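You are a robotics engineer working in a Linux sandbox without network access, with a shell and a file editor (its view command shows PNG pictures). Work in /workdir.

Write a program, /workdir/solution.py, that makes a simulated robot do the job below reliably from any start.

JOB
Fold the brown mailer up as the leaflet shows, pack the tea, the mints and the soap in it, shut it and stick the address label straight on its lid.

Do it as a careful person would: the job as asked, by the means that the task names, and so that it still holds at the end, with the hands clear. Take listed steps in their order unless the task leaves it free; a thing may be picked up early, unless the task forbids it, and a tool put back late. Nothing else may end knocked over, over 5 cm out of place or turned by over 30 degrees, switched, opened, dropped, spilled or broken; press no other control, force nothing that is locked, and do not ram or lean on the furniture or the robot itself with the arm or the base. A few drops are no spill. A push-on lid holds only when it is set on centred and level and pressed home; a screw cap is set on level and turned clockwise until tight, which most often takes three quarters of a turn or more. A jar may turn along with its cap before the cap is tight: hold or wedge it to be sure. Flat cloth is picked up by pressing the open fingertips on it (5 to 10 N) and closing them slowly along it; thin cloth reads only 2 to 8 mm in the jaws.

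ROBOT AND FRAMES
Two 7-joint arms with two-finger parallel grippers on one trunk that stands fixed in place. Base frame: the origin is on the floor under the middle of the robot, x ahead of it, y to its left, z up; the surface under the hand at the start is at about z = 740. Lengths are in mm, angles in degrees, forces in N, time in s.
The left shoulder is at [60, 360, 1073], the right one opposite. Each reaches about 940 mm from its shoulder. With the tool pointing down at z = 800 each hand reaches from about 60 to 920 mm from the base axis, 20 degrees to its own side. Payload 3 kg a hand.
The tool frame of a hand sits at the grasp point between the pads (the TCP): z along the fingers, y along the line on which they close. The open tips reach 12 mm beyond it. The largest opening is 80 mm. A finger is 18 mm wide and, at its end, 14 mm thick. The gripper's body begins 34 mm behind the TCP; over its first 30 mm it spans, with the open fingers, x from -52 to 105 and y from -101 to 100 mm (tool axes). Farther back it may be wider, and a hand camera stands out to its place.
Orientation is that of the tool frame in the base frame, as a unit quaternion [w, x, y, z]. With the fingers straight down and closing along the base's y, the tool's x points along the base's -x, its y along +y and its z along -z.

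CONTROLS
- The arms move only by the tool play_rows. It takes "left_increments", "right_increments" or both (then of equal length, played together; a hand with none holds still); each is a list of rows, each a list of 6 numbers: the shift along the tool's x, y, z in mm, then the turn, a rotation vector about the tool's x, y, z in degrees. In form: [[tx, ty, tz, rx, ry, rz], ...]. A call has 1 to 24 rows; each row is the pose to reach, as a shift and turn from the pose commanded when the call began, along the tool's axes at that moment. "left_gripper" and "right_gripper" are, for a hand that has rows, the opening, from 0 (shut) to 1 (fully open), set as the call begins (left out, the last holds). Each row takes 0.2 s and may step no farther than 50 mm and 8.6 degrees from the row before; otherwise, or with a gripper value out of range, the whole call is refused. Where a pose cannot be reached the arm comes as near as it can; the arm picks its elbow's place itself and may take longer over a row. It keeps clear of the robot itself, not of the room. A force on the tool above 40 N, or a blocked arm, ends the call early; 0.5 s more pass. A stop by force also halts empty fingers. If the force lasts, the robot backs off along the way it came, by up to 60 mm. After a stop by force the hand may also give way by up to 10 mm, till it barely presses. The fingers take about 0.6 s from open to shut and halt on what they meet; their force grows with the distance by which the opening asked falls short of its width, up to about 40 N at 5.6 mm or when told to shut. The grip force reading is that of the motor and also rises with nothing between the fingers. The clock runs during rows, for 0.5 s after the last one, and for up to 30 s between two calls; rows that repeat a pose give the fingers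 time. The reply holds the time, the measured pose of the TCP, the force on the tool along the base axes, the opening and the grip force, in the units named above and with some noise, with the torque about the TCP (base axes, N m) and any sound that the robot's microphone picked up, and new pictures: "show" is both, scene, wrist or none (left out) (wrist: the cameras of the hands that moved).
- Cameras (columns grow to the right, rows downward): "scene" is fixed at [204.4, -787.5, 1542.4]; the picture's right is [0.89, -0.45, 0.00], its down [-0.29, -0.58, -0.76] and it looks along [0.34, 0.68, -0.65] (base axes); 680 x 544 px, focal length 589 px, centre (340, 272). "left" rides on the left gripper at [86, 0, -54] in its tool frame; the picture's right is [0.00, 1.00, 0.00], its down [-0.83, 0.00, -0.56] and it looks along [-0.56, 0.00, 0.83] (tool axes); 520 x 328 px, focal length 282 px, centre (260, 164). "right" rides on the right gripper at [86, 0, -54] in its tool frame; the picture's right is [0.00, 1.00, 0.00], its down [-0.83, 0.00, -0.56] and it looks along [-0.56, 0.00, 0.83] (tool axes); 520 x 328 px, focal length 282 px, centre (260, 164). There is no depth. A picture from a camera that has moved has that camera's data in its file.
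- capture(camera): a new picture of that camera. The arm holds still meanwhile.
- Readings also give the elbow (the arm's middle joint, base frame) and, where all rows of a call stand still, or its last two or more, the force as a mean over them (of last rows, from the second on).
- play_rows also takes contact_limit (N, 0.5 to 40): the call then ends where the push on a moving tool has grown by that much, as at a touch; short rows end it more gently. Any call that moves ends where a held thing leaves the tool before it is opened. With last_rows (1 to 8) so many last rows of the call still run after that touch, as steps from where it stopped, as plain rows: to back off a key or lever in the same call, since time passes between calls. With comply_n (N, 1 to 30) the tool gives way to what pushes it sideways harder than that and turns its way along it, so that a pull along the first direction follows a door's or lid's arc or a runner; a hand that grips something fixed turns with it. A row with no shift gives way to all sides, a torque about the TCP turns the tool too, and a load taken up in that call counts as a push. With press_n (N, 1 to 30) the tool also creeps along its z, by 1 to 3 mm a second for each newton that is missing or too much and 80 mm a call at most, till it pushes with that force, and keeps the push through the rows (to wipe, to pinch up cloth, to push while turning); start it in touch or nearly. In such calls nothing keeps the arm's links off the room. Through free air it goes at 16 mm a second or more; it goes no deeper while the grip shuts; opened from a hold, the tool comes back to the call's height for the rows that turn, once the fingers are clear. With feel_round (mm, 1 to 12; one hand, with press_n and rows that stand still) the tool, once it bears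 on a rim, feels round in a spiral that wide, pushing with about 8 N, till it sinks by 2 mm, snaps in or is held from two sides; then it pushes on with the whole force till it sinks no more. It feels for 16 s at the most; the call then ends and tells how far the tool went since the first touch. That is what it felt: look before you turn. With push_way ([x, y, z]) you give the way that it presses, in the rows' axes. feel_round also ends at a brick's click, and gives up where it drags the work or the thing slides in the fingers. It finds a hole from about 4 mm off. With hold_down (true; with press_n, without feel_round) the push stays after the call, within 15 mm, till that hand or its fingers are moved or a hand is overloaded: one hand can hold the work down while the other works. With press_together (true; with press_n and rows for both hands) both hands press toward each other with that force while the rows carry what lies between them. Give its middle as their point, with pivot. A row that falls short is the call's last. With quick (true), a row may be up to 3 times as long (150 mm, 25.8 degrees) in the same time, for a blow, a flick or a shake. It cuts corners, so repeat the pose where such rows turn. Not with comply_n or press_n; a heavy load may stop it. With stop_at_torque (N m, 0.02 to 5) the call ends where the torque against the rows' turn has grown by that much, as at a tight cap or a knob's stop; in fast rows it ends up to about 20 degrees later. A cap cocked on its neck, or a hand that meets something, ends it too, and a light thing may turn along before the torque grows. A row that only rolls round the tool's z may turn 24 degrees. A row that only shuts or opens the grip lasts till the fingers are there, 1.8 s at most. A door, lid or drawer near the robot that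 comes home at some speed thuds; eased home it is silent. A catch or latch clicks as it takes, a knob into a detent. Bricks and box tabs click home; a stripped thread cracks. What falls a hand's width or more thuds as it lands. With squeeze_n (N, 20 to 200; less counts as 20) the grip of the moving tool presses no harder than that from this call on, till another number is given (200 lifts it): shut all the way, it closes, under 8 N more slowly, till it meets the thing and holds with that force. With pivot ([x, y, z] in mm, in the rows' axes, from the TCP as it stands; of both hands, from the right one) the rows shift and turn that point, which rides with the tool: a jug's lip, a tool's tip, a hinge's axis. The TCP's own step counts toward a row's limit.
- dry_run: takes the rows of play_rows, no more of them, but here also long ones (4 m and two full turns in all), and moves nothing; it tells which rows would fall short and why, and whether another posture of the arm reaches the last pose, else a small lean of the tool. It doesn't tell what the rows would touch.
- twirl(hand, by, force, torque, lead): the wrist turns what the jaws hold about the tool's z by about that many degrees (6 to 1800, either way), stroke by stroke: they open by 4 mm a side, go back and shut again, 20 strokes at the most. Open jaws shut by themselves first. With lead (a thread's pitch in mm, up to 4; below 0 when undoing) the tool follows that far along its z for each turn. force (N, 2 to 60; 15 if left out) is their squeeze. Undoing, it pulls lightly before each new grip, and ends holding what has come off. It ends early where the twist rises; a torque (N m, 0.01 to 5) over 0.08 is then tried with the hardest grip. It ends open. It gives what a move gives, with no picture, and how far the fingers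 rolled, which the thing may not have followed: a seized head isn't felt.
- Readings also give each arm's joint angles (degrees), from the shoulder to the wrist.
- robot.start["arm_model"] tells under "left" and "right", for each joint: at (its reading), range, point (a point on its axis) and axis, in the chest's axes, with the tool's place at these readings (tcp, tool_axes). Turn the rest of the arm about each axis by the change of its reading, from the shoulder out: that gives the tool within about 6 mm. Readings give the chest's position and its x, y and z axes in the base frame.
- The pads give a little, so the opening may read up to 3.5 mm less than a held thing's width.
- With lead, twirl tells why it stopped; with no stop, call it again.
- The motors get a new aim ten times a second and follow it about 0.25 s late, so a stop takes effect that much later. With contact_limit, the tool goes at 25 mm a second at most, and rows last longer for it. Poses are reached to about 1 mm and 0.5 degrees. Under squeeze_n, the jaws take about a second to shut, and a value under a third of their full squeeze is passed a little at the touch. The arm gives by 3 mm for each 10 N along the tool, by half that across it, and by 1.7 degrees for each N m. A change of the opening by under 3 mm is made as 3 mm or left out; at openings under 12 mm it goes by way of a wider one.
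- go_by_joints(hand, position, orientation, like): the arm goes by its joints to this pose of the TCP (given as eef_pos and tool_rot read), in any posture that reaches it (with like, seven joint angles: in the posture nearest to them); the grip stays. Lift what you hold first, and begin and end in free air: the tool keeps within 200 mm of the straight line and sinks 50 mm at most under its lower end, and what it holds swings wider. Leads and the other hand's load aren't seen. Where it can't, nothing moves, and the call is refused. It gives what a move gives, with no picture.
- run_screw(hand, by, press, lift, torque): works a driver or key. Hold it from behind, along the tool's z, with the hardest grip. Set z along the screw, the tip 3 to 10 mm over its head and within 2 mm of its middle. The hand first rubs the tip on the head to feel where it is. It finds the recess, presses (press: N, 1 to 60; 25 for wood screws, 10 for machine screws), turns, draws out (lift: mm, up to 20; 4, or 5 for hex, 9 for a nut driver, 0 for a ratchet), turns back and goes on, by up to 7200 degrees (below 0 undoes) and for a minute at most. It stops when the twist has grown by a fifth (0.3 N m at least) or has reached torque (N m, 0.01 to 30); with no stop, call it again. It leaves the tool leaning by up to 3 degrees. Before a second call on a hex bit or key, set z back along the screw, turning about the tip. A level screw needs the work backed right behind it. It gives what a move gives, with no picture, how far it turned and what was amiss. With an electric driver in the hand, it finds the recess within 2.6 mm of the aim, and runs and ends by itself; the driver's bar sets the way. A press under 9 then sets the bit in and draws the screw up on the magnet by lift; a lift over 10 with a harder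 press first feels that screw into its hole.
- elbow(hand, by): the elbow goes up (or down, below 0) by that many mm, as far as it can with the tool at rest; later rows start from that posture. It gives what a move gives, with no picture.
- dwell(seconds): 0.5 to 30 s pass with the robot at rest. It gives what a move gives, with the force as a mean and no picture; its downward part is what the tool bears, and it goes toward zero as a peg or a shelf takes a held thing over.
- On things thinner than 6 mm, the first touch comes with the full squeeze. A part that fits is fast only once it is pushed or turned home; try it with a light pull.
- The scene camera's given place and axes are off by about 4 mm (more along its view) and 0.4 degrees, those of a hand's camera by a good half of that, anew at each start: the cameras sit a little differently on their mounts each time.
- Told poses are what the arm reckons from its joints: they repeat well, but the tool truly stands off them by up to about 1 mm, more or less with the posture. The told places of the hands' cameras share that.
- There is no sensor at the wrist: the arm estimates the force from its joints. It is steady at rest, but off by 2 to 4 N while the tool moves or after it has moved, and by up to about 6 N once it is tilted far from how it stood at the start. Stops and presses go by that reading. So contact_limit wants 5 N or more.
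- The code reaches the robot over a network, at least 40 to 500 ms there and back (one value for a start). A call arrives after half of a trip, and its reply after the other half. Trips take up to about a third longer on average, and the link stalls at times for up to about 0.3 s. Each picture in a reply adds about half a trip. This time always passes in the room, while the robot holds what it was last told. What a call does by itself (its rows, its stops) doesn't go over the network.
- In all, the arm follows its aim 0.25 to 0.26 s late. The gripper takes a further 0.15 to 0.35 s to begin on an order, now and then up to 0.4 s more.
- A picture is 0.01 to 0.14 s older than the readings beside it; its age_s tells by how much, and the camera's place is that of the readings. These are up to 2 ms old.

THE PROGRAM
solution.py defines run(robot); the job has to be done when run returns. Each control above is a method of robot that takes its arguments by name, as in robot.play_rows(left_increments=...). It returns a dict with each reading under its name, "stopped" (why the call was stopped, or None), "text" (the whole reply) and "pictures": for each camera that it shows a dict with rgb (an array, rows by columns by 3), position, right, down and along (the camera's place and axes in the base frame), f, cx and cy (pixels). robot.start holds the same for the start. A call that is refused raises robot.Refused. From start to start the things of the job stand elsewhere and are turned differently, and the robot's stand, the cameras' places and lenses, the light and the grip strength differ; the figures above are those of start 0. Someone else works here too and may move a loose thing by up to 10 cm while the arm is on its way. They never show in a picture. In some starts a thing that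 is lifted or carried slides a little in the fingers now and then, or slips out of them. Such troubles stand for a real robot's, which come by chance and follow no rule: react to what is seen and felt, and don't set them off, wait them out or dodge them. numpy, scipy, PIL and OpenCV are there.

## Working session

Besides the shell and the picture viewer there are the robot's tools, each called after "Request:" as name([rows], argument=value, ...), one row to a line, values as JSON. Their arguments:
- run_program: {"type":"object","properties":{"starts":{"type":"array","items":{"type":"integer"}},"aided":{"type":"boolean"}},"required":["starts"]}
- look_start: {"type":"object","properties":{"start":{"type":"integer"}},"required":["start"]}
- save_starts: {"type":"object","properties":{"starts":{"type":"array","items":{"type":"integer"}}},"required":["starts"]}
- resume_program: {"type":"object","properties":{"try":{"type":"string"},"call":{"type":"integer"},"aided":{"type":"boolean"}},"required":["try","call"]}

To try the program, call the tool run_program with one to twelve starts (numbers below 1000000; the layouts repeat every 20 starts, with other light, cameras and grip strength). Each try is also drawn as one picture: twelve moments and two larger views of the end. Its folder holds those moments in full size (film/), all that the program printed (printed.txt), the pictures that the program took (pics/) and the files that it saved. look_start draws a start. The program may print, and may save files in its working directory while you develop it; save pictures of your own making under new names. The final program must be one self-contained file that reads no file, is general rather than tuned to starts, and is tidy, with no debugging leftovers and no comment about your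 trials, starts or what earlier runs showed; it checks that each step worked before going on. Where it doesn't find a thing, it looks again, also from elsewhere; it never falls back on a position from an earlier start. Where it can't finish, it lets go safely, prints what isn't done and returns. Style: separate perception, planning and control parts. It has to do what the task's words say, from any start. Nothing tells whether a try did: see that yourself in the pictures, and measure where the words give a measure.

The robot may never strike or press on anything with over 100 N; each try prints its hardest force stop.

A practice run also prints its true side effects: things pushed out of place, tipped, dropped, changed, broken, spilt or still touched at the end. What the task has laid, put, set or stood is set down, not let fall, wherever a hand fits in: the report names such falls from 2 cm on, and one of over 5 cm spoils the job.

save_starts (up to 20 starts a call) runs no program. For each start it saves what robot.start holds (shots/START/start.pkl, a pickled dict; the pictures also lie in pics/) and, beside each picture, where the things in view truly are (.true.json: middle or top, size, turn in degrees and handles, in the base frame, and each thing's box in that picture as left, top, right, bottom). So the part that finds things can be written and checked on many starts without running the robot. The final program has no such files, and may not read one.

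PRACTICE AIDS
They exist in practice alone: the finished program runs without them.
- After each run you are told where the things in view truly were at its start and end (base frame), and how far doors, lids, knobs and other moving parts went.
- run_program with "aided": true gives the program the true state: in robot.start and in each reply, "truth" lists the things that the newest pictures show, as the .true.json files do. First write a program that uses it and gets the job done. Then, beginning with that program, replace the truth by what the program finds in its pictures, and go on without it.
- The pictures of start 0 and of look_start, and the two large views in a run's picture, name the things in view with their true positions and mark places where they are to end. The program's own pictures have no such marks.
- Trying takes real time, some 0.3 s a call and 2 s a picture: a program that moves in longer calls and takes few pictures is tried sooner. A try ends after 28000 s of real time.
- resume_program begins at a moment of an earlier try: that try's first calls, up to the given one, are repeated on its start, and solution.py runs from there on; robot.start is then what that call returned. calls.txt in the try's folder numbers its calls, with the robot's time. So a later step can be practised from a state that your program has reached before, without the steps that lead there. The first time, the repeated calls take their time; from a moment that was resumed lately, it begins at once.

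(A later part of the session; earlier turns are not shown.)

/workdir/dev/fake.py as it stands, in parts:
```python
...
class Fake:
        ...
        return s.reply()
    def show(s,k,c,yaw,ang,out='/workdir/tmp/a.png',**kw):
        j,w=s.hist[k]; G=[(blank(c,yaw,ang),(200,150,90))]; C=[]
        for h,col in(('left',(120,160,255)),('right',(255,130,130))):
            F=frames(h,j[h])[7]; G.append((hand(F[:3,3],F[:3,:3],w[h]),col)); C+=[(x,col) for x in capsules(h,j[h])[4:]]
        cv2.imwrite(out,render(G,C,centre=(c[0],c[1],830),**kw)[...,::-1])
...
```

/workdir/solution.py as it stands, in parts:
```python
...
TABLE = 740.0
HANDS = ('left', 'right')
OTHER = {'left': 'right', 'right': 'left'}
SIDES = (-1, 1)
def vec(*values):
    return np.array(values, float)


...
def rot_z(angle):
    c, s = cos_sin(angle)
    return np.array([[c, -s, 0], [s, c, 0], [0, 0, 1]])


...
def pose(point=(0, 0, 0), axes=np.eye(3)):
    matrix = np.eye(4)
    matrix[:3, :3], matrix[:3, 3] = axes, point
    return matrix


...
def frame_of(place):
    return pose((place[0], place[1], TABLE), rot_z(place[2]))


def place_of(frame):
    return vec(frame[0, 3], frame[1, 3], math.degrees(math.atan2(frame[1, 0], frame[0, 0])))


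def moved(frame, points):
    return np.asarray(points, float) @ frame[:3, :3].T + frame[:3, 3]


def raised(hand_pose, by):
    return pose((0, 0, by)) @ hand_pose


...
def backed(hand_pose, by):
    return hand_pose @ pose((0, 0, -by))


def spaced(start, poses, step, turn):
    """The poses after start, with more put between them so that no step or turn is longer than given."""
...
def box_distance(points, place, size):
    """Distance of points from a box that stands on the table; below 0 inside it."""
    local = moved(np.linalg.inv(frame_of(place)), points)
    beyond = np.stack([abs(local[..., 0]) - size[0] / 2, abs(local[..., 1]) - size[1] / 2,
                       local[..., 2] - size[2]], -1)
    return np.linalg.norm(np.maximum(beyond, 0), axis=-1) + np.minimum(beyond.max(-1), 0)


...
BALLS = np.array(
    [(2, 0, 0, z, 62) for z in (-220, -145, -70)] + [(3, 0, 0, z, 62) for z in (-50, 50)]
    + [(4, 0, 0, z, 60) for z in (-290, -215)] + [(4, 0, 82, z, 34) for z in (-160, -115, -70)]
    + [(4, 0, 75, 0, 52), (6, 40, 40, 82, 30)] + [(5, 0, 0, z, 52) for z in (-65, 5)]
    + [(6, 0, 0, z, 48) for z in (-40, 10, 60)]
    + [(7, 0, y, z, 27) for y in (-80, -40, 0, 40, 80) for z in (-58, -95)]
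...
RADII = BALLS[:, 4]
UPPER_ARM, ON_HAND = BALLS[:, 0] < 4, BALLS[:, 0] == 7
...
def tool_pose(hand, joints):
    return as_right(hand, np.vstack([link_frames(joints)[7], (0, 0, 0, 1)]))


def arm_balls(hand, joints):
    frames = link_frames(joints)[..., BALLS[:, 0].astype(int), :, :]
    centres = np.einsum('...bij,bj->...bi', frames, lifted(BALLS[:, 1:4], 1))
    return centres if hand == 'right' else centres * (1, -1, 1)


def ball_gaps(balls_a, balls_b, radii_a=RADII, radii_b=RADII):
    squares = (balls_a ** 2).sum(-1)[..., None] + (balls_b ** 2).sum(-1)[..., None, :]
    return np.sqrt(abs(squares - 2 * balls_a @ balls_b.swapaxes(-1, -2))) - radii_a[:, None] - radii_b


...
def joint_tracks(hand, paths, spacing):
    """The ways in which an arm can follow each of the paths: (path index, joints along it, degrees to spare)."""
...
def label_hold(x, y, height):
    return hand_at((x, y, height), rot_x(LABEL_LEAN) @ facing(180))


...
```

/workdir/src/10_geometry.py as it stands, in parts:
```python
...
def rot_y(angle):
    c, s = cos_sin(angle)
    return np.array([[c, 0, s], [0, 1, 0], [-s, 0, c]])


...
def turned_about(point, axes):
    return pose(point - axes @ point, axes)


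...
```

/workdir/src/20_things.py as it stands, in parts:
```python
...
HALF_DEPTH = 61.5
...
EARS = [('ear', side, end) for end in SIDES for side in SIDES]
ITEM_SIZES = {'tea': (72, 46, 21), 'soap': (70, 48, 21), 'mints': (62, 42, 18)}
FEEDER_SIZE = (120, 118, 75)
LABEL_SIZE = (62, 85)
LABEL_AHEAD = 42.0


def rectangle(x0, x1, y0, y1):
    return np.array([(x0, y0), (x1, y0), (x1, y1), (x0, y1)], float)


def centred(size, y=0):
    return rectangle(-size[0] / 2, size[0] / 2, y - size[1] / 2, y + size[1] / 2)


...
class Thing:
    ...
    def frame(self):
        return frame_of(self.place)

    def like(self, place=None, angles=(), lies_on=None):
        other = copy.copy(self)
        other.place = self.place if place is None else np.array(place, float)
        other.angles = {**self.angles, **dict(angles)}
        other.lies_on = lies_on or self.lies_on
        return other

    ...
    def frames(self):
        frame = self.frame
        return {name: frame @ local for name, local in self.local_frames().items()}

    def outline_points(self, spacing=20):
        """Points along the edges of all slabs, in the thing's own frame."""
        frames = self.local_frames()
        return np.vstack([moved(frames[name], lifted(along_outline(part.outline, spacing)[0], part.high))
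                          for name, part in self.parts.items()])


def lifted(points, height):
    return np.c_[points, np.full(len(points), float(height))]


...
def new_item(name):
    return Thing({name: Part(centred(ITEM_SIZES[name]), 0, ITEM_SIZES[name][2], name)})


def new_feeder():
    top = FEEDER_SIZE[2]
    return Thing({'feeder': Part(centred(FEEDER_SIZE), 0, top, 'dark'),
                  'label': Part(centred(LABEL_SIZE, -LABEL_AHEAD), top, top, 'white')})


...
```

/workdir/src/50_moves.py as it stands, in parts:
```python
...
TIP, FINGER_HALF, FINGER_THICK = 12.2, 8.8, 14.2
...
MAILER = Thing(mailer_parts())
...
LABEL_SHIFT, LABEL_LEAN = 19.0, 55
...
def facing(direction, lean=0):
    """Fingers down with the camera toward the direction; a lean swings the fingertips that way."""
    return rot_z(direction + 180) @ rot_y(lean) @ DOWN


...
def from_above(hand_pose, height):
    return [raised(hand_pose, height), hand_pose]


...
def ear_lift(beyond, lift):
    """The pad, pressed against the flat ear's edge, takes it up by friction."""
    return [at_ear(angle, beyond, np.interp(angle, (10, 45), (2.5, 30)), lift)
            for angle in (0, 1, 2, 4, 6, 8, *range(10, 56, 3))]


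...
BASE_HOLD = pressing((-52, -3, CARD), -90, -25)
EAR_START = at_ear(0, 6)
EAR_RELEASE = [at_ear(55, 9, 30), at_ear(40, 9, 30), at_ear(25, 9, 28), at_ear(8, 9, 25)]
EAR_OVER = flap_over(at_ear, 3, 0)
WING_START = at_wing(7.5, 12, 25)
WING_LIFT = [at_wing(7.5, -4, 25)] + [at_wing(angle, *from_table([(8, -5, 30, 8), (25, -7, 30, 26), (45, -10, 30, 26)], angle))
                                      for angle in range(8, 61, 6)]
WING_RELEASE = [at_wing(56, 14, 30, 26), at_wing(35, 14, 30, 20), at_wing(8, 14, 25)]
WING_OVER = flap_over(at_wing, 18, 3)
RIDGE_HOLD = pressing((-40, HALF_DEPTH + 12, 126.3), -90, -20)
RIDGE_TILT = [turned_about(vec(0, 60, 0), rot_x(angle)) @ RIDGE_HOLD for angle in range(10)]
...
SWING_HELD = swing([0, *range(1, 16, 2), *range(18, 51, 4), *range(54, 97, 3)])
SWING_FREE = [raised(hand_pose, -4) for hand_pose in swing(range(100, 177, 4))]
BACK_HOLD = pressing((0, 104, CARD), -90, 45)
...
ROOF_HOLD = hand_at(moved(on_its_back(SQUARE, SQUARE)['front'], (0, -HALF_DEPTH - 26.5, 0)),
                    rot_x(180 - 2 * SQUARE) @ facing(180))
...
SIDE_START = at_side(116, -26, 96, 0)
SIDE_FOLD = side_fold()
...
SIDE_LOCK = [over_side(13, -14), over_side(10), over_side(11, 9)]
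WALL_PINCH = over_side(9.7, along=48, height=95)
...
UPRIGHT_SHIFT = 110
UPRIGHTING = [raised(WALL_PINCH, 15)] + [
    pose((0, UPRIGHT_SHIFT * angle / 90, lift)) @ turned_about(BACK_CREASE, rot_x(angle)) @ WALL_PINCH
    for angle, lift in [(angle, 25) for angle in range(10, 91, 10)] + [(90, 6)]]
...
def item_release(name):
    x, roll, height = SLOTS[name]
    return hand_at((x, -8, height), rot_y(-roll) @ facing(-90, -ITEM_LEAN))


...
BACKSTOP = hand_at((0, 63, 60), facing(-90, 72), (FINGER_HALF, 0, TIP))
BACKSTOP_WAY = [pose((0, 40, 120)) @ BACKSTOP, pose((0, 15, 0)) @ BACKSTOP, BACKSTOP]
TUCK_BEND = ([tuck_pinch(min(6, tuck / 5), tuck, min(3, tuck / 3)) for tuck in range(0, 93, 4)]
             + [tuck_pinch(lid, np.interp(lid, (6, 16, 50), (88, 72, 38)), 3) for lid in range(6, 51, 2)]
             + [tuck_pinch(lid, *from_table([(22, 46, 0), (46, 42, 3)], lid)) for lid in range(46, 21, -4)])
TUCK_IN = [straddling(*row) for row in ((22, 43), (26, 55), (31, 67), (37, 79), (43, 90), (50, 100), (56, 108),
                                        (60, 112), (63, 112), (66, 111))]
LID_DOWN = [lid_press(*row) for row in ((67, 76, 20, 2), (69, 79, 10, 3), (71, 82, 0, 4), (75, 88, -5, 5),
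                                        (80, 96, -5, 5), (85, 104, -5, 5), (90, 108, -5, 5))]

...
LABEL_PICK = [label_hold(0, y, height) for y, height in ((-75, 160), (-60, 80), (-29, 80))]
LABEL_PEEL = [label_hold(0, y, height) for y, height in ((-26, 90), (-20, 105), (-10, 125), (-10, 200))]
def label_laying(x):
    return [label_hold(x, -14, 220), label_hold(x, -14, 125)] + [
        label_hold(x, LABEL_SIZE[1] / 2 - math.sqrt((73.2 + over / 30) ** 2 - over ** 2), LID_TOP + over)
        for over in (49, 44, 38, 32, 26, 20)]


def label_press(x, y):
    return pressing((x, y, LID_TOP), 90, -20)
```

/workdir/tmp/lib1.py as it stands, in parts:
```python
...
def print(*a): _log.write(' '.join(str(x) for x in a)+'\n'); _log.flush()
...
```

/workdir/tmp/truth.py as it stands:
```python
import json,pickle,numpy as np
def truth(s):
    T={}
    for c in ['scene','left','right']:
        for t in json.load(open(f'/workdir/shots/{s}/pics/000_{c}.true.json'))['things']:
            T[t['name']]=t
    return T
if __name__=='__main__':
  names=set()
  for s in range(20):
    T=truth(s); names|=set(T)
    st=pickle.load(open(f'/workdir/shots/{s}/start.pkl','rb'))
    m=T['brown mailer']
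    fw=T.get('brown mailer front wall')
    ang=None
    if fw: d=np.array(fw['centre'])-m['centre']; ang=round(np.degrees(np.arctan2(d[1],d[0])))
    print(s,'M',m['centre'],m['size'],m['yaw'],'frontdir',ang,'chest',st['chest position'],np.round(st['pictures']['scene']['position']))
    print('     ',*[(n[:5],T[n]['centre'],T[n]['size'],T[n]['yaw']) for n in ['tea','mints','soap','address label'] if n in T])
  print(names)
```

```bash
cd /workdir && python - <<'E'
p='src/50_moves.py'; s=open(p).read()
s=s.replace('''((67, 76, 20, 2), (69, 79, 10, 3), (71, 82, 0, 4), (75, 88, -5, 5),
                                        (80, 96, -5, 5), (85, 104, -5, 5), (90, 108, -5, 5))]''','''((67, 70, 26, 2), (69, 73, 16, 3), (71, 76, 0, 4), (75, 82, -5, 5),
                                        (80, 90, -5, 5), (85, 98, -5, 5), (90, 102, -5, 5))]''')
open(p,'w').write(s)
p='src/20_things.py'; s=open(p).read()
s+='''

class Room:
    """The table, and what stands on it beside the mailer. The two masks lie over CELLS."""

    def __init__(self, table, leaflet):
        def distances(mask):
            return cv2.distanceTransform(np.pad(mask, 1).astype(np.uint8), cv2.DIST_L2, 5)[1:-1, 1:-1] * CELL

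        self.inland_map = distances(table) - distances(~table)
        self.leaflet_map = distances(~leaflet) - distances(leaflet)
        self.feeder, self.items = None, {}

    @staticmethod
    def read(image, points):
        index = ((points[..., :2] - CELLS[0, 0]) / CELL + 0.5).astype(int).clip(0, np.array(image.shape) - 1)
        return image[index[..., 0], index[..., 1]]

    def inland(self, points):
        """How far the points are from the table's edge; below 0 beyond it."""
        return self.read(self.inland_map, points)

    def clearance(self, points, feeder=True):
        """Distance of the points from the leaflet, the feeder and the robot's stand."""
        height = points[..., 2] - TABLE
        under_slope = points - height[..., None] * vec(LEAFLET_SLOPE, 0, 0)
        distances = [np.maximum(self.read(self.leaflet_map, under_slope), height - LEAFLET_HEIGHT),
                     np.maximum(np.hypot(points[..., 0] - 60, abs(points[..., 1]) - 360) - 85, height - 420),
                     np.maximum(points[..., 0] - 150, height - 10)]
        if feeder and self.feeder:
            distances.append(box_distance(points, self.feeder.place, FEEDER_SIZE))
            distances.append(box_distance(points, place_of(self.feeder.frame @ pose((0, -LABEL_AHEAD, 0))),
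                                          (*LABEL_SIZE, FEEDER_SIZE[2])))
        return np.min(distances, 0)

    def items_near(self, points, radii=0):
        """For each item still on the table, its least distance from each set of points."""
        return {name: (box_distance(points, item.place, ITEM_SIZES[name]) - radii).min(-1)
                for name, item in self.items.items()}
'''
s=s.replace('''LABEL_AHEAD = 42.0
''','''LABEL_AHEAD = 42.0
LEAFLET_HEIGHT, LEAFLET_SLOPE = 270, 0.34

CELL = 5.0
CELLS = np.stack(np.meshgrid(np.arange(0, 1250, CELL), np.arange(-900, 900, CELL), indexing='ij'), -1)
''')
open(p,'w').write(s)
E
cat > src/60_placement.py <<'E'
# ======================================================================================
# Planning: which arm does what, in which posture, and where the mailer has to be for it
# ======================================================================================

FLIP = pose(axes=rot_z(180))
EITHER = (False, True)
PARKED = vec(0, -25, 0, 125, 0, 70, -45)
# A merit is the least of a plan's margins, in degrees for joints and in steps of 2 mm for distances.
GOOD, BEARABLE = 9, 3
PLACES = np.array(list(itertools.product(range(240, 760, 20), range(-300, 361, 30), range(-180, 180, 15))), float)


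class Leg:
    """A hand's path, mirrored to a side and an end. With flips, the camera may be on either side of the hand.

    The other hand rests at the end of the leg before, during all of this one or the given share of it.
    """

    def __init__(self, path, side=1, end=1, flips=(False,), shared=1.0, at_feeder=False):
        few = path[:1]
        for hand_pose in path[1:]:
            if len(spaced(few[-1], [hand_pose], 25, 7)) > 1 or hand_pose is path[-1]:
                few.append(hand_pose)
        self.path = np.array(few[:1] + spaced(few[0], few[1:], 50, 14))
        self.checked = np.unique(np.linspace(0, len(self.path) - 1, len(self.path) // 3 + 2).round().astype(int))
        self.shared, self.at_feeder = math.ceil(shared * len(self.checked)), at_feeder
        self.before = np.diag([side, end, 1.0, 1])
        self.afters = [np.diag([1, side * end, 1.0, 1]) @ (FLIP if flip else np.eye(4)) for flip in flips]


class Post(namedtuple('Post', 'hand joints before after')):
    """A leg as planned: the hand, its first posture, and the way from the leg's poses to the room's."""

    def __call__(self, poses):
        return list(self.before @ np.reshape(poses, (-1, 4, 4)) @ self.after)


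# Legs that the hands take in turn; spots of the mailer that have to lie on the table; who may begin.
Act = namedtuple('Act', 'legs spots hands', defaults=((), HANDS))
Option = namedtuple('Option', 'merit posts balls')


def hand_balls(poses):
    return np.einsum('...ij,bj->...bi', poses[..., :3, :], lifted(BALLS[ON_HAND, 1:4], 1))


def arm_clearance(hand, balls, room, feeder=True):
    """How clear an arm is of the room, the table and itself."""
    rest = balls[..., ~UPPER_ARM & ~ON_HAND, :], RADII[~UPPER_ARM & ~ON_HAND]
    own = ball_gaps(balls[..., UPPER_ARM, :][..., :2, :], balls[..., ON_HAND, :], RADII[:2], RADII[ON_HAND])
    return np.min([(room.clearance(rest[0]) - rest[1]).min(-1), (rest[0][..., 2] - rest[1]).min(-1) - TABLE - 15,
                   (room.clearance(balls[..., ON_HAND, :], feeder) - RADII[ON_HAND]).min(-1), own.min((-1, -2))], 0)


def leg_options(leg, hand, frames, room, standing, spacing):
    """The ways to take a leg, best first, for each of the frames (a dict) that has any."""
    cases = [(key, after) for key in frames for after in leg.afters]
    paths = np.array([frames[key] @ leg.before @ leg.path @ after for key, after in cases])
    clear = (room.clearance(hand_balls(paths[:, leg.checked]), not leg.at_feeder) - RADII[ON_HAND]).min((1, 2))
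    free = np.nonzero(clear > 2 * BEARABLE)[0]
    index, tracks, spare = joint_tracks(hand, paths[free], spacing)
    index, balls = free[index], arm_balls(hand, tracks[:, leg.checked])
    merits = np.minimum(spare, arm_clearance(hand, balls, room, not leg.at_feeder).min(1) / 2)
    strain = abs(tracks[:, 0] - PARKED)[:, :6].max(1) / 60
    options = {}
    for i in np.argsort(strain - merits):
        key, after = cases[index[i]]
        if merits[i] > BEARABLE and len(options.get(key, ())) < 10:
            links = balls[i][:, BALLS[:, 0] < 6]
            gaps = ball_gaps(links, moved(frames[key], standing), RADII[BALLS[:, 0] < 6], 0)
            merit = min(merits[i], gaps.min(initial=99) / 2)
            post = Post(hand, tracks[i, 0], frames[key] @ leg.before, after)
            options.setdefault(key, []).append(Option(merit - strain[i] / 4, [post], balls[i]))
    return options


def chained(earlier, later, leg, hands_apart):
    """Each later option after the earlier one that suits it best."""
    result = []
    for option in later:
        best = Option(BEARABLE, None, None)
        for before in earlier:
            if min(before.merit, option.merit) > best.merit:
                gaps = ball_gaps(option.balls[:leg.shared], before.balls[-1])
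                merit = min(before.merit, option.merit, (gaps + 200 * hands_apart * np.outer(ON_HAND, ON_HAND)).min() / 2)
                if merit > best.merit:
                    best = Option(merit, before.posts + option.posts, option.balls)
        result += [best] if best.posts else []
    return sorted(result, key=lambda option: -option.merit)


def best_plans(acts, frames, room, shape=None, spacing=30):
    """For each frame at which one of the acts can be done: the merit, that act, and its posts."""
    outline = shape.outline_points(45) if shape else np.zeros((0, 3))
    plans = {}
    for act in acts:
        for first in act.hands:
            hands = [first, OTHER[first]] * len(act.legs)
            left = {key: frame for key, frame in frames.items() if plans.get(key, (0,))[0] < 2 * GOOD
                    and all(room.inland(moved(frame, (*spot, 0))) > 8 for spot in act.spots)}
            options = []
            for leg, hand in reversed(list(zip(act.legs, hands))):
                options.insert(0, leg_options(leg, hand, left, room, outline[outline[:, 2] > 30], spacing) if left else {})
                left = {key: left[key] for key in options[0]}
            for key in left:
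                chain = [Option(99, [], arm_balls(OTHER[first], PARKED[None]))]
                for i, leg in enumerate(act.legs):
                    chain = chained(chain, options[i][key], leg, i > 0)
                if chain and chain[0].merit > plans.get(key, (0,))[0]:
                    plans[key] = (chain[0].merit, act, chain[0].posts)
    return plans


def ear_acts(ear):
    _, side, end = ear
    work = from_above(EAR_START, 170) + ear_lift(-3, 0) + EAR_RELEASE + EAR_OVER + [raised(EAR_OVER[-1], 100)]
    return [Act([Leg(from_above(BASE_HOLD, 170), side, end, EITHER), Leg(work, side, end, EITHER)],
                [(side * 170, end * 92), (side * -52, 0)])]


def side_leg(side):
    return Leg(from_above(SIDE_START, 90) + SIDE_FOLD + SIDE_LOCK + [backed(SIDE_LOCK[-1], 70)], side)


def swing_acts():
    return [Act([Leg(from_above(BACK_HOLD, 110), side, flips=EITHER),
                 Leg([raised(SWING_HELD[0], 150)] + SWING_HELD + SWING_FREE, side, shared=0.55),
                 Leg(from_above(ROOF_HOLD, 90), side, flips=EITHER), side_leg(side)],
                [(x, HALF_DEPTH) for x in (-90, 90)] + [(0, 150)]) for side in SIDES]


def side_acts(side):
    return [Act([Leg(from_above(RIDGE_HOLD, 90), side, flips=EITHER), side_leg(side)],
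                [(x, HALF_DEPTH) for x in (-90, 90)] + [(0, 150)])]


def wing_acts(side):
    work = from_above(WING_START, 170) + WING_LIFT + WING_RELEASE + WING_OVER + [raised(WING_OVER[-1], 130)]
    return [Act([Leg(from_above(RIDGE_HOLD, 90) + RIDGE_TILT, side, flips=EITHER), Leg(work, side)],
                [(x, HALF_DEPTH) for x in (-90, 90)] + [(0, 195)])]


def upright_acts():
    way = from_above(backed(WALL_PINCH, 45), 110) + [WALL_PINCH] + UPRIGHTING + [backed(UPRIGHTING[-1], 70)]
    return [Act([Leg(way, side)], [(x, UPRIGHT_SHIFT + y) for x in (-100, 100) for y in (-55, 55)]) for side in SIDES]


UPRIGHT_SPOTS = [(x, y) for x in (-100, 100) for y in (-90, 60)]


def release_acts(name, hands):
    release = item_release(name)
    return [Act([Leg([pose((0, -50, 170)) @ release, backed(release, 70), release])], UPRIGHT_SPOTS, hands)]


def shut_acts():
    work = [raised(TUCK_BEND[0], 60)] + TUCK_BEND + [backed(TUCK_BEND[-1], 45)] + TUCK_IN + LID_DOWN
    return [Act([Leg(BACKSTOP_WAY), Leg(work + [raised(LID_DOWN[-1], 70)], flips=EITHER)], UPRIGHT_SPOTS)]


def label_pick_acts(hand, flip):
    return [Act([Leg(LABEL_PICK + LABEL_PEEL, flips=(flip,), at_feeder=True)], hands=(hand,))]


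def label_lay_acts(hand, flip):
    return [Act([Leg(label_laying(way * LABEL_SHIFT), way, way, (flip,)),
                 Leg([pose((0, 40, 140)) @ label_press(way * LABEL_SHIFT, 20), label_press(way * LABEL_SHIFT, 20)], way, way)],
                UPRIGHT_SPOTS, (hand,)) for way in SIDES]
E
./build; cat > tmp/lays.py <<'E'
import sys,time; sys.path+=['/workdir','/workdir/tmp']
from solution import *
from truth import truth
EDGE=[373,333,177,217,327,230,267,377,223,283,180,283,232,277,225,277,383,283,383,297]
FOOT={0:((933,85),(877,-333)),1:((830,300),(830,-127)),3:((667,340),(743,-72)),7:((907,67),(923,-352)),11:((843,200),(837,-223)),15:((833,262),(823,-162)),16:((910,0),(893,-420)),17:((823,315),(807,-110)),18:((867,345),(917,-72)),19:((817,295),(877,-120))}
def world(s):
    T=truth(s); leaf=np.zeros(CELLS.shape[:2],np.uint8)
    if s in FOOT: a,b=map(np.array,FOOT[s]); P=np.array([a,b,b+(200,0),a+(200,0)],float)
    else: t=T['leaflet' if 'leaflet' in T else [k for k in T if 'leaf' in k][0]]; P=moved(frame_of((*t['centre'][:2],t['yaw'])),lifted(centred(t['size'][:2]),0))[:,:2]
    cv2.fillPoly(leaf,[((P-CELLS[0,0])/CELL).round().astype(np.int32)[:,::-1].copy()],1)
    table=(CELLS[...,0]>EDGE[s])&(CELLS[...,0]<EDGE[s]+740)&(CELLS[...,1]<590)&(CELLS[...,1]>-650)
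    R=Room(table,leaf>0); pl=lambda t:vec(*t['centre'][:2],t['yaw'])
    lab=pl(T['address label']) if 'address label' in T else vec(360,-290,-90)
    R.feeder=new_feeder().like(place_of(frame_of(lab)@pose((0,42,0))))
    R.items={n:new_item(n).like(pl(T[n])) for n in ITEM_SIZES}
    return R,MAILER.like(pl(T['brown mailer']))
def empty():
    return Room(CELLS[...,0]>150,CELLS[...,0]>1200)
EARSUP=dict.fromkeys(EARS,90)
def sidesup(*S): return {k:v for s in S for k,v in ((('wall',s),90),(('rim',s),80),(('lining',s),99.5))}
CSH=MAILER.like((0,0,0),{**EARSUP,'back':88,'front':88},'back')
BOX=CSH.like(angles=sidesup(-1,1)); WG=BOX.like(angles={('wing',1):90,('wing',-1):90}); UP=WG.like(lies_on='base'); SHUT=UP.like(angles={'lid':90,'tuck':90})
E
cat > tmp/t3.py <<'E'
from lays import *
print(tool_pose('right',PARKED).round(2))
for s in range(20):
    R,m=world(s); t=time.time(); o=[]
    for ear in EARS:
        p=best_plans(ear_acts(ear),{0:m.frame},R,m,15); o.append('%4.1f %s'%(p[0][0],p[0][2][1].hand[0]) if p else '   -  ')
    print(s,m.place,o,[ (h[0],f,round(p[0][0])) for h in HANDS for f in EITHER for p in [best_plans(label_pick_acts(h,f),{0:R.feeder.frame@pose((0,-42,0))},R,None,15)] if p],round(time.time()-t,1))
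E
python tmp/t3.py
```

```text
[[-7.00000e-01 -7.00000e-01  1.70000e-01  5.16320e+02]
 [-7.10000e-01  7.10000e-01  0.00000e+00 -3.60000e+02]
 [-1.20000e-01 -1.20000e-01 -9.80000e-01  1.22025e+03]
 [ 0.00000e+00  0.00000e+00  0.00000e+00  1.00000e+00]]
0 [ 570. -114.   62.] ['24.8 r', ' 4.4 l', '   -  ', '24.7 l'] [('r', False, 25), ('r', True, 22)] 0.2
1 [504.  -2. -73.] [' 8.2 l', '24.6 r', '17.5 l', '   -  '] [('l', False, 25), ('l', True, 25), ('r', False, 5), ('r', True, 5)] 0.1
2 [358. -54. -98.] ['14.0 l', '   -  ', '14.1 l', ' 6.2 r'] [] 0.1
3 [328.  75. -96.] ['   -  ', '   -  ', ' 4.7 l', ' 6.8 r'] [('l', False, 25), ('l', True, 25), ('r', False, 5), ('r', True, 5)] 0.1
4 [ 549.  -10. -137.] ['24.8 l', ' 7.0 l', '13.1 l', '   -  '] [('l', False, 23), ('l', True, 23), ('r', False, 11), ('r', True, 9)] 0.1
5 [470. -62.  27.] [' 4.2 r', '13.8 r', '19.3 l', '24.6 l'] [('l', False, 17), ('l', True, 17)] 0.2
6 [ 440.  175. -117.] ['12.9 l', ' 6.3 l', '14.8 l', '   -  '] [('l', False, 25), ('l', True, 25), ('r', False, 15), ('r', True, 15)] 0.1
7 [ 577. -140.   -2.] ['18.0 r', '19.3 r', '24.7 l', '   -  '] [('l', False, 3), ('l', True, 3)] 0.1
8 [ 438.  134. -173.] ['24.7 l', '   -  ', '15.8 r', '20.8 r'] [] 0.1Traceback (most recent call last):
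  File "/workdir/tmp/t3.py", line 4, in <module>
    R,m=world(s); t=time.time(); o=[]
        ~~~~~^^^
  File "/workdir/tmp/lays.py", line 9, in world
    else: t=T['leaflet' if 'leaflet' in T else [k for k in T if 'leaf' in k][0]]; P=moved(frame_of((*t['centre'][:2],t['yaw'])),lifted(centred(t['size'][:2]),0))[:,:2]
                                               ~~~~~~~~~~~~~~~~~~~~~~~~~~~~~^^^
IndexError: list index out of range
```

```bash
cd /workdir && sed -i 's/FOOT={0:/FOOT={9:((790,150),(820,-270)),0:/' tmp/lays.py && cat > tmp/t3.py <<'E'
from lays import *
import solution as S
for s in range(20):
    R,m=world(s); t=time.time(); o=[]
    for ear in EARS:
        p=best_plans(ear_acts(ear),{0:m.frame},R,m,15); o.append('%4.1f %s'%(p[0][0],p[0][2][1].hand[0]) if p else '   -  ')
    L=[]
    for lean in (55,45,35):
        S.LABEL_LEAN=lean
        S.LABEL_PICK = [label_hold(0, y, height) for y, height in ((-65, 160), (-55, 80), (-29, 80))]
        S.LABEL_PEEL = [label_hold(0, y, height) for y, height in ((-26, 90), (-20, 105), (-10, 125), (-10, 200))]
        L.append(' '.join('%2d'%(p[0][0] if p else 0) for h in HANDS for f in EITHER for p in [best_plans(label_pick_acts(h,f),{0:R.feeder.frame@pose((0,-42,0))},R,None,15)]))
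    print('%2d'%s,o,R.feeder.place.round(),' | '.join(L))
E
python tmp/t3.py
```

```text
 0 ['24.8 r', ' 4.4 l', '   -  ', '24.7 l'] [ 777. -434.  -69.]  0  0 24 21 |  0  0 24 16 |  0  0 24 24
 1 [' 8.2 l', '24.6 r', '17.5 l', '   -  '] [ 690. -226.  -85.] 24 24  5  5 | 24 24 21 21 | 22 13 24 24
 2 ['14.0 l', '   -  ', '14.1 l', ' 6.2 r'] [ 469. -401.  -99.]  0  0  0  0 |  0  0  0  0 | 11 11  0  0
 3 ['   -  ', '   -  ', ' 4.7 l', ' 6.8 r'] [ 657. -276.  -91.] 24 24  5  5 | 24 24 19 19 | 13 13 21 24
 4 ['24.8 l', ' 7.0 l', '13.1 l', '   -  '] [ 503. -305. -110.] 24 24 12  9 | 20 20 13 13 | 24 24 15 15
 5 [' 4.2 r', '13.8 r', '19.3 l', '24.6 l'] [ 598. -343.  -93.] 19 19  0  0 | 24 24 12 12 | 23 13 18 18
 6 ['12.9 l', ' 6.3 l', '14.8 l', '   -  '] [ 645. -131.  -84.] 24 24 15 15 | 24 24 24 24 | 24 24 24 24
 7 ['18.0 r', '19.3 r', '24.7 l', '   -  '] [ 570. -446. -109.]  3  3  0  0 |  0  0 11 11 |  0  0 18 18
 8 ['24.7 l', '   -  ', '15.8 r', '20.8 r'] [ 402. -290.  -90.]  0  0  0  0 |  0  0  0  0 |  0  0  0  0
 9 ['18.7 l', '   -  ', '10.9 l', '14.9 r'] [ 573. -411. -125.] 24 22 22 15 | 24  8 22 22 | 21 15 15 15
10 ['   -  ', '16.6 r', ' 4.1 l', '13.4 r'] [ 492. -310.  -69.]  0  0  0  0 |  0  0  4  4 | 11 11 11  6
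11 ['11.1 l', '11.8 r', '10.5 l', ' 7.3 r'] [ 528. -310. -120.] 24 24  8  5 | 24 24 16 13 | 24 13  9  8
12 ['   -  ', '   -  ', ' 4.8 l', ' 8.2 r'] [ 538. -369. -124.] 24 24 16 15 | 24 12 19 19 | 24  7 11  9
13 ['13.6 l', '11.9 r', ' 8.8 l', '   -  '] [ 574. -361. -101.] 14 14  4  4 | 24 24 10 10 | 24 12 17 17
14 ['   -  ', '18.7 r', '   -  ', '18.5 l'] [ 615. -374.  -80.]  0  0  7  0 |  0  0 16 13 |  0  0 18 15
15 ['24.8 l', ' 8.5 l', '13.5 l', '15.1 r'] [ 521. -398. -110.] 10 10  4  4 | 24 24 10 10 | 24 11 14 14
16 ['   -  ', '19.7 r', '14.3 r', '14.3 r'] [ 726. -453. -110.]  0  0 12 12 |  0  0 24 24 |  0  0 24 24
17 ['24.8 l', '17.0 l', ' 4.4 l', '19.9 r'] [ 508. -422. -104.]  0  0  0  0 | 16 16  0  0 | 16 11  5  5
18 ['24.6 l', '   -  ', ' 7.4 l', '23.1 r'] [ 693. -258.  -81.] 24 24  0  0 | 19 19 18 18 |  6  6 24 24
19 ['24.7 l', '   -  ', ' 6.4 l', '24.8 r'] [ 541. -410.  -92.]  0  0  0  0 |  0  0  5  4 |  0  0  9  9
```

```bash
cd /workdir && cat > tmp/maps.py <<'E'
from lays import *
import pickle
R=empty(); xs=range(240,760,40); ys=range(-300,361,60); yaws=range(-180,180,15)
P=list(itertools.product(xs,ys,yaws)); F={p:frame_of(p) for p in P}
A={'ear f+':lambda:(ear_acts(('ear',1,-1)),MAILER),'ear b+':lambda:(ear_acts(('ear',1,1)),MAILER),'swing+':lambda:(swing_acts()[1:],CSH),'side+':lambda:(side_acts(1),CSH),'wing+':lambda:(wing_acts(1),BOX),'upright':lambda:(upright_acts(),None),
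 'pack':lambda:(release_acts('soap',('left',)),UP),'shut':lambda:(shut_acts(),UP),'lay r':lambda:(label_lay_acts('right',False),SHUT),'lay l':lambda:(label_lay_acts('left',False),SHUT)}
rows=[]
for k in sys.argv[1:] or A:
    t=time.time(); acts,shape=A[k](); pl=best_plans(acts,F,R,shape and shape.like((0,0,0))); M=np.array([pl.get(p,(0,))[0] for p in P]).reshape(len(xs),len(ys),len(yaws)); print(k,(M>BEARABLE).sum(),(M>GOOD).sum(),round(time.time()-t),flush=True)
    im=np.hstack([np.pad(M[::-1,::-1,j],((2,1),(1,0)),constant_values=-1) for j in range(len(yaws))]); c=np.zeros((*im.shape,3),np.uint8); c[im>=0]=60; c[im>BEARABLE]=(0,100,255); c[im>GOOD]=(0,220,220); c[im>16]=(0,220,0)
    c=cv2.resize(c,None,fx=5,fy=5,interpolation=0)
    for j,y in enumerate(yaws): cv2.putText(c,k if j==0 else str(y),(j*65+4,9),0,.35,(255,255,255))
    rows.append(c)
cv2.imwrite('/workdir/tmp/a.png',np.vstack(rows))
E
cd tmp && python maps.py
```

```text
ear f+ 1686 1154 7
ear b+ 1699 1169 7
swing+ 101 55 3
side+ 596 353 2
wing+ 1509 1027 5
upright 1723 1324 2
pack 1745 1572 1
shut 648 316 4
lay r 2324 1999 4
lay l 2147 1388 3
```

View /workdir/tmp/a.png

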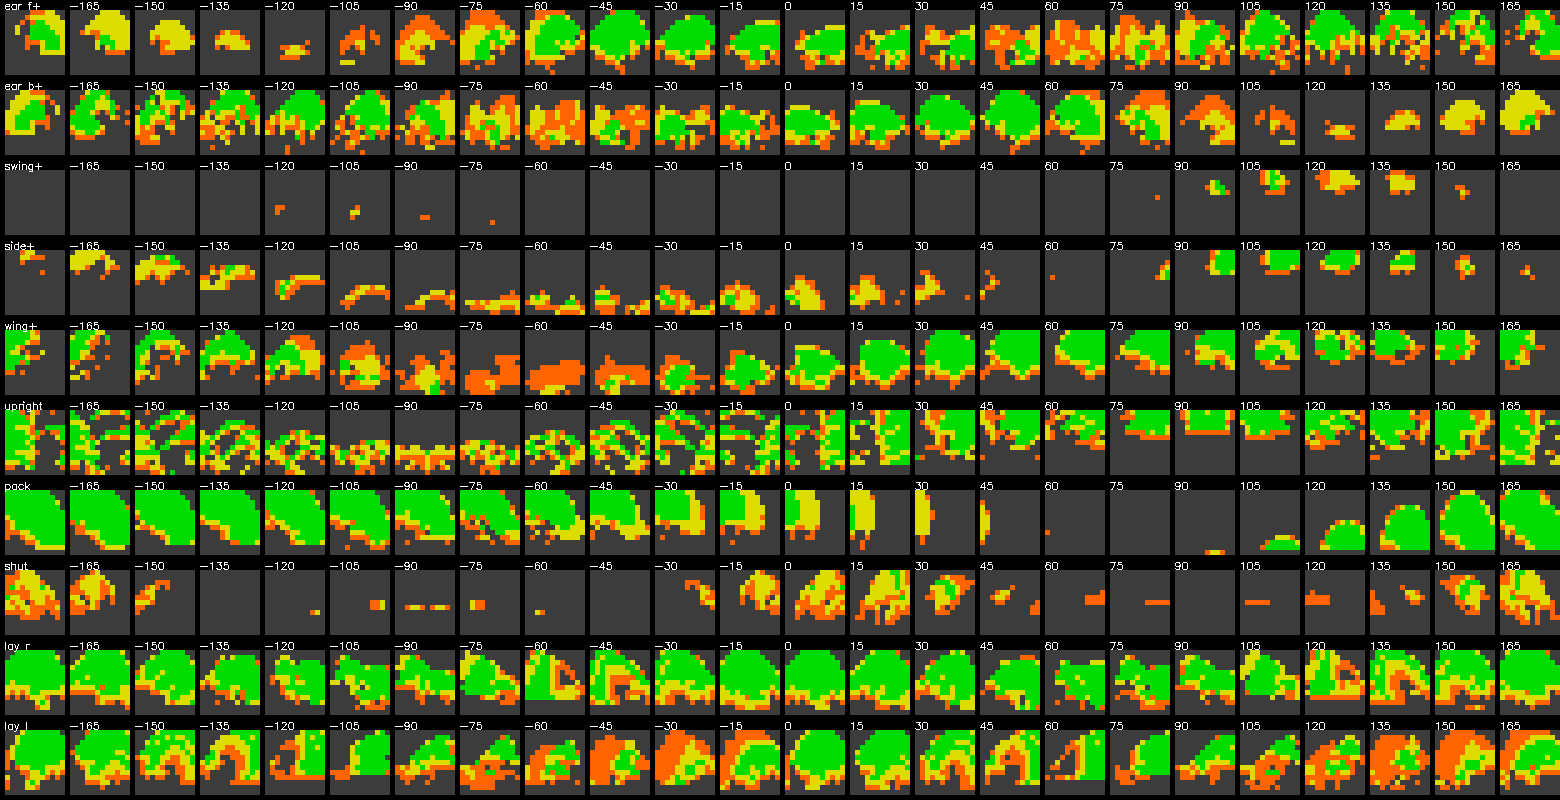

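```bash
cd /workdir/tmp && python - <<'E'
s=open('maps.py').read()
s=s.replace("rows=[]","""sw=swing_acts()[1]; L=sw.legs
A.update({'s0':lambda:([Act(L[:1])],CSH),'s1':lambda:([Act(L[1:2])],CSH),'s3':lambda:([Act(L[3:])],CSH),'s01':lambda:([Act(L[:2])],CSH),'s12':lambda:([Act(L[1:3])],CSH),'s23':lambda:([Act(L[2:])],CSH),'s123':lambda:([Act(L[1:])],CSH),'s01n':lambda:([Act(L[:2])],None),'alln':lambda:([sw],None)})
rows=[]""")
open('maps.py','w').write(s)
E
python maps.py s0 s1 s3 s01 s01n s12 s23 s123 alln
```

```text
s0 2864 2672 3
s1 1618 1302 2
s3 1253 1045 2
s01 811 602 3
s01n 811 602 3
s12 792 548 5
s23 326 185 3
s123 184 98 2
alln 101 55 3
```

View /workdir/tmp/a.png

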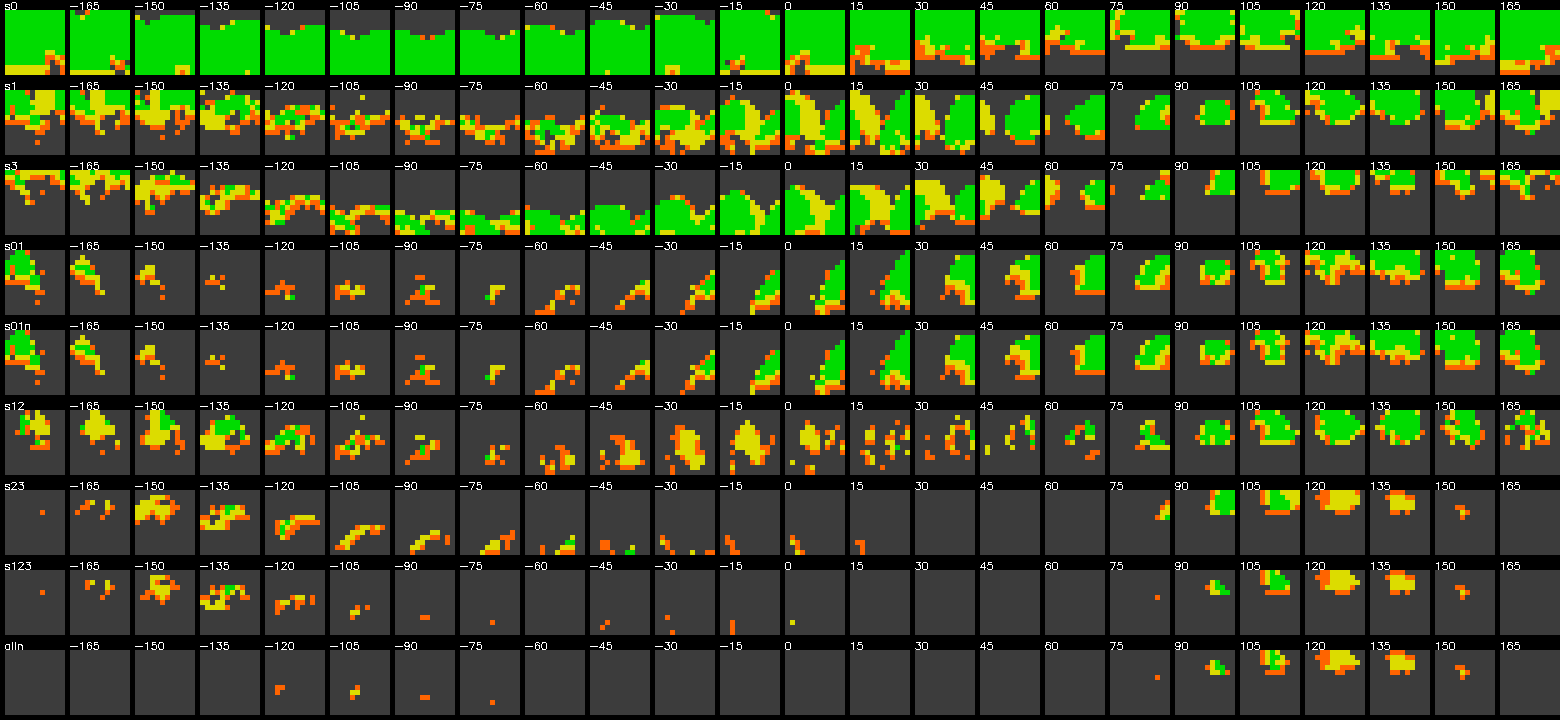

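```bash
cd /workdir && python - <<'E'
p='src/60_placement.py'; s=open(p).read()
s=s.replace('''FLIP = pose(axes=rot_z(180))
EITHER = (False, True)
''','''AS_IS, FLIP = np.eye(4), pose(axes=rot_z(180))
EITHER = (AS_IS, FLIP)
''')
s=s.replace('''    """A hand's path, mirrored to a side and an end. With flips, the camera may be on either side of the hand.
''','''    """A hand's path, mirrored to a side and an end; the hand may be turned in itself by any of the turns.
''')
s=s.replace("flips=(False,), shared","turns=(AS_IS,), shared")
s=s.replace("[np.diag([1, side * end, 1.0, 1]) @ (FLIP if flip else np.eye(4)) for flip in flips]","[turn @ np.diag([1, side * end, 1.0, 1]) for turn in turns]")
s=s.replace("flips=","turns=")
s=s.replace("(gaps + 200 * hands_apart * np.outer(ON_HAND, ON_HAND)).min() / 2)","(gaps + BOTH_HANDS).min() / 2)")
s=s.replace("def chained(earlier, later, leg, hands_apart):","def chained(earlier, later, leg):").replace("leg, i > 0)","leg)")
s=s.replace("PARKED =","BOTH_HANDS = 15 * np.outer(ON_HAND, ON_HAND)\nPARKED =")
s=s.replace("< 10:","< 40:").replace("spacing=30","spacing=20")
s=s.replace('''def hand_balls(''','''def leaning(*leans):
    """Turns of a pressing hand about its fingertips, each with the camera on either side."""
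    return [turned_about(vec(0, 0, TIP), rot_y(lean)) @ flip for lean in leans for flip in EITHER]


def hand_balls(''')
open(p,'w').write(s)
E
./build; cd tmp; cat > t4.py <<'E'
from lays import *
T=turned_about(vec(0,0,TIP),rot_y(10)); print((pose(axes=facing(0,0))@T)[:3,:3].round(2),facing(0,10).round(2))
R=RADII[ON_HAND]
def g(h,W,n=None):
    return round(ball_gaps(hand_balls(np.array(W)),hand_balls(h),R,R).min())
ear=[EAR_START]+ear_lift(-3,0)+EAR_RELEASE+EAR_OVER
for f in EITHER:
  print('ear',[g(BASE_HOLD@t,[p@f for p in ear]) for t in leaning(0)])
print('back',[g(BACK_HOLD@t,SWING_HELD) for t in leaning(0,10)])
for x in (0,-30):
  for W in ([SWING_FREE[-1]],[SIDE_START]+SIDE_FOLD+SIDE_LOCK,WING_LIFT+WING_OVER):
    print('roof',x,[g(pose((x,0,0))@ROOF_HOLD@t,W) for t in leaning(0,20,35)])
for W in ([SIDE_START]+SIDE_FOLD+SIDE_LOCK,WING_LIFT+WING_OVER): print('ridge',[g(RIDGE_HOLD@t,W) for t in leaning(0)])
for f in EITHER: print('shut',g(BACKSTOP,[p@f for p in TUCK_BEND+TUCK_IN+LID_DOWN]),'lay',[g(label_laying(0)[-1]@f,[label_press(0,20)@t]) for t in leaning(0)])
E
python t4.py
```

```text
[[ 0.98 -0.    0.17]
 [-0.   -1.   -0.  ]
 [ 0.17  0.   -0.98]] [[ 0.98 -0.    0.17]
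 [-0.   -1.   -0.  ]
 [ 0.17  0.   -0.98]]
ear [32, -9]
ear [-14, -14]
back [35, 63, 37, 73]
roof 0 [14, 13, 12, 12, 4, 4]
roof 0 [18, 18, 3, 3, -23, -23]
roof 0 [-14, -14, -17, -17, -18, -18]
roof -30 [31, 26, 28, 15, 25, 25]
roof -30 [31, 28, 28, 14, 2, 2]
roof -30 [-8, -8, -15, -15, -18, -18]
ridge [43, 43]
ridge [55, 33]
shut 23 lay [-9, -26]
shut 23 lay [-9, -26]
```

```bash
cd /workdir/tmp && python - <<'E'
s=open('maps.py').read()
s=s.replace("rows=[]","""def swv(bx,bl,rx,rl):
    return [Act([Leg(from_above(pose((bx,0,0))@BACK_HOLD, 110), 1, turns=leaning(*bl)),L[1],Leg(from_above(pose((rx,0,0))@ROOF_HOLD, 90), 1, turns=leaning(*rl)),L[3]])],CSH
A.update({'v0':lambda:swv(0,(0,),0,(0,)),'v1':lambda:swv(-40,(0,),0,(0,-25)),'v2':lambda:swv(-40,(0,15),-30,(0,-25)),'v3':lambda:swv(-40,(0,15),-30,(-25,)),'v4':lambda:swv(-40,(0,15),-30,(-20,-40)),
 'sd0':lambda:(side_acts(1),CSH),'sd1':lambda:([Act(swv(-40,(0,),-30,(-25,))[0][0].legs[2:])],CSH)})
rows=[]""")
open('maps.py','w').write(s)
E
python maps.py v0 v1 v2 v3 v4 sd0 sd1
```

```text
v0 127 51 4
v1 159 99 4
v2 161 103 5
v3 161 103 4
v4 177 103 5
sd0 594 387 3
sd1 639 436 3
```

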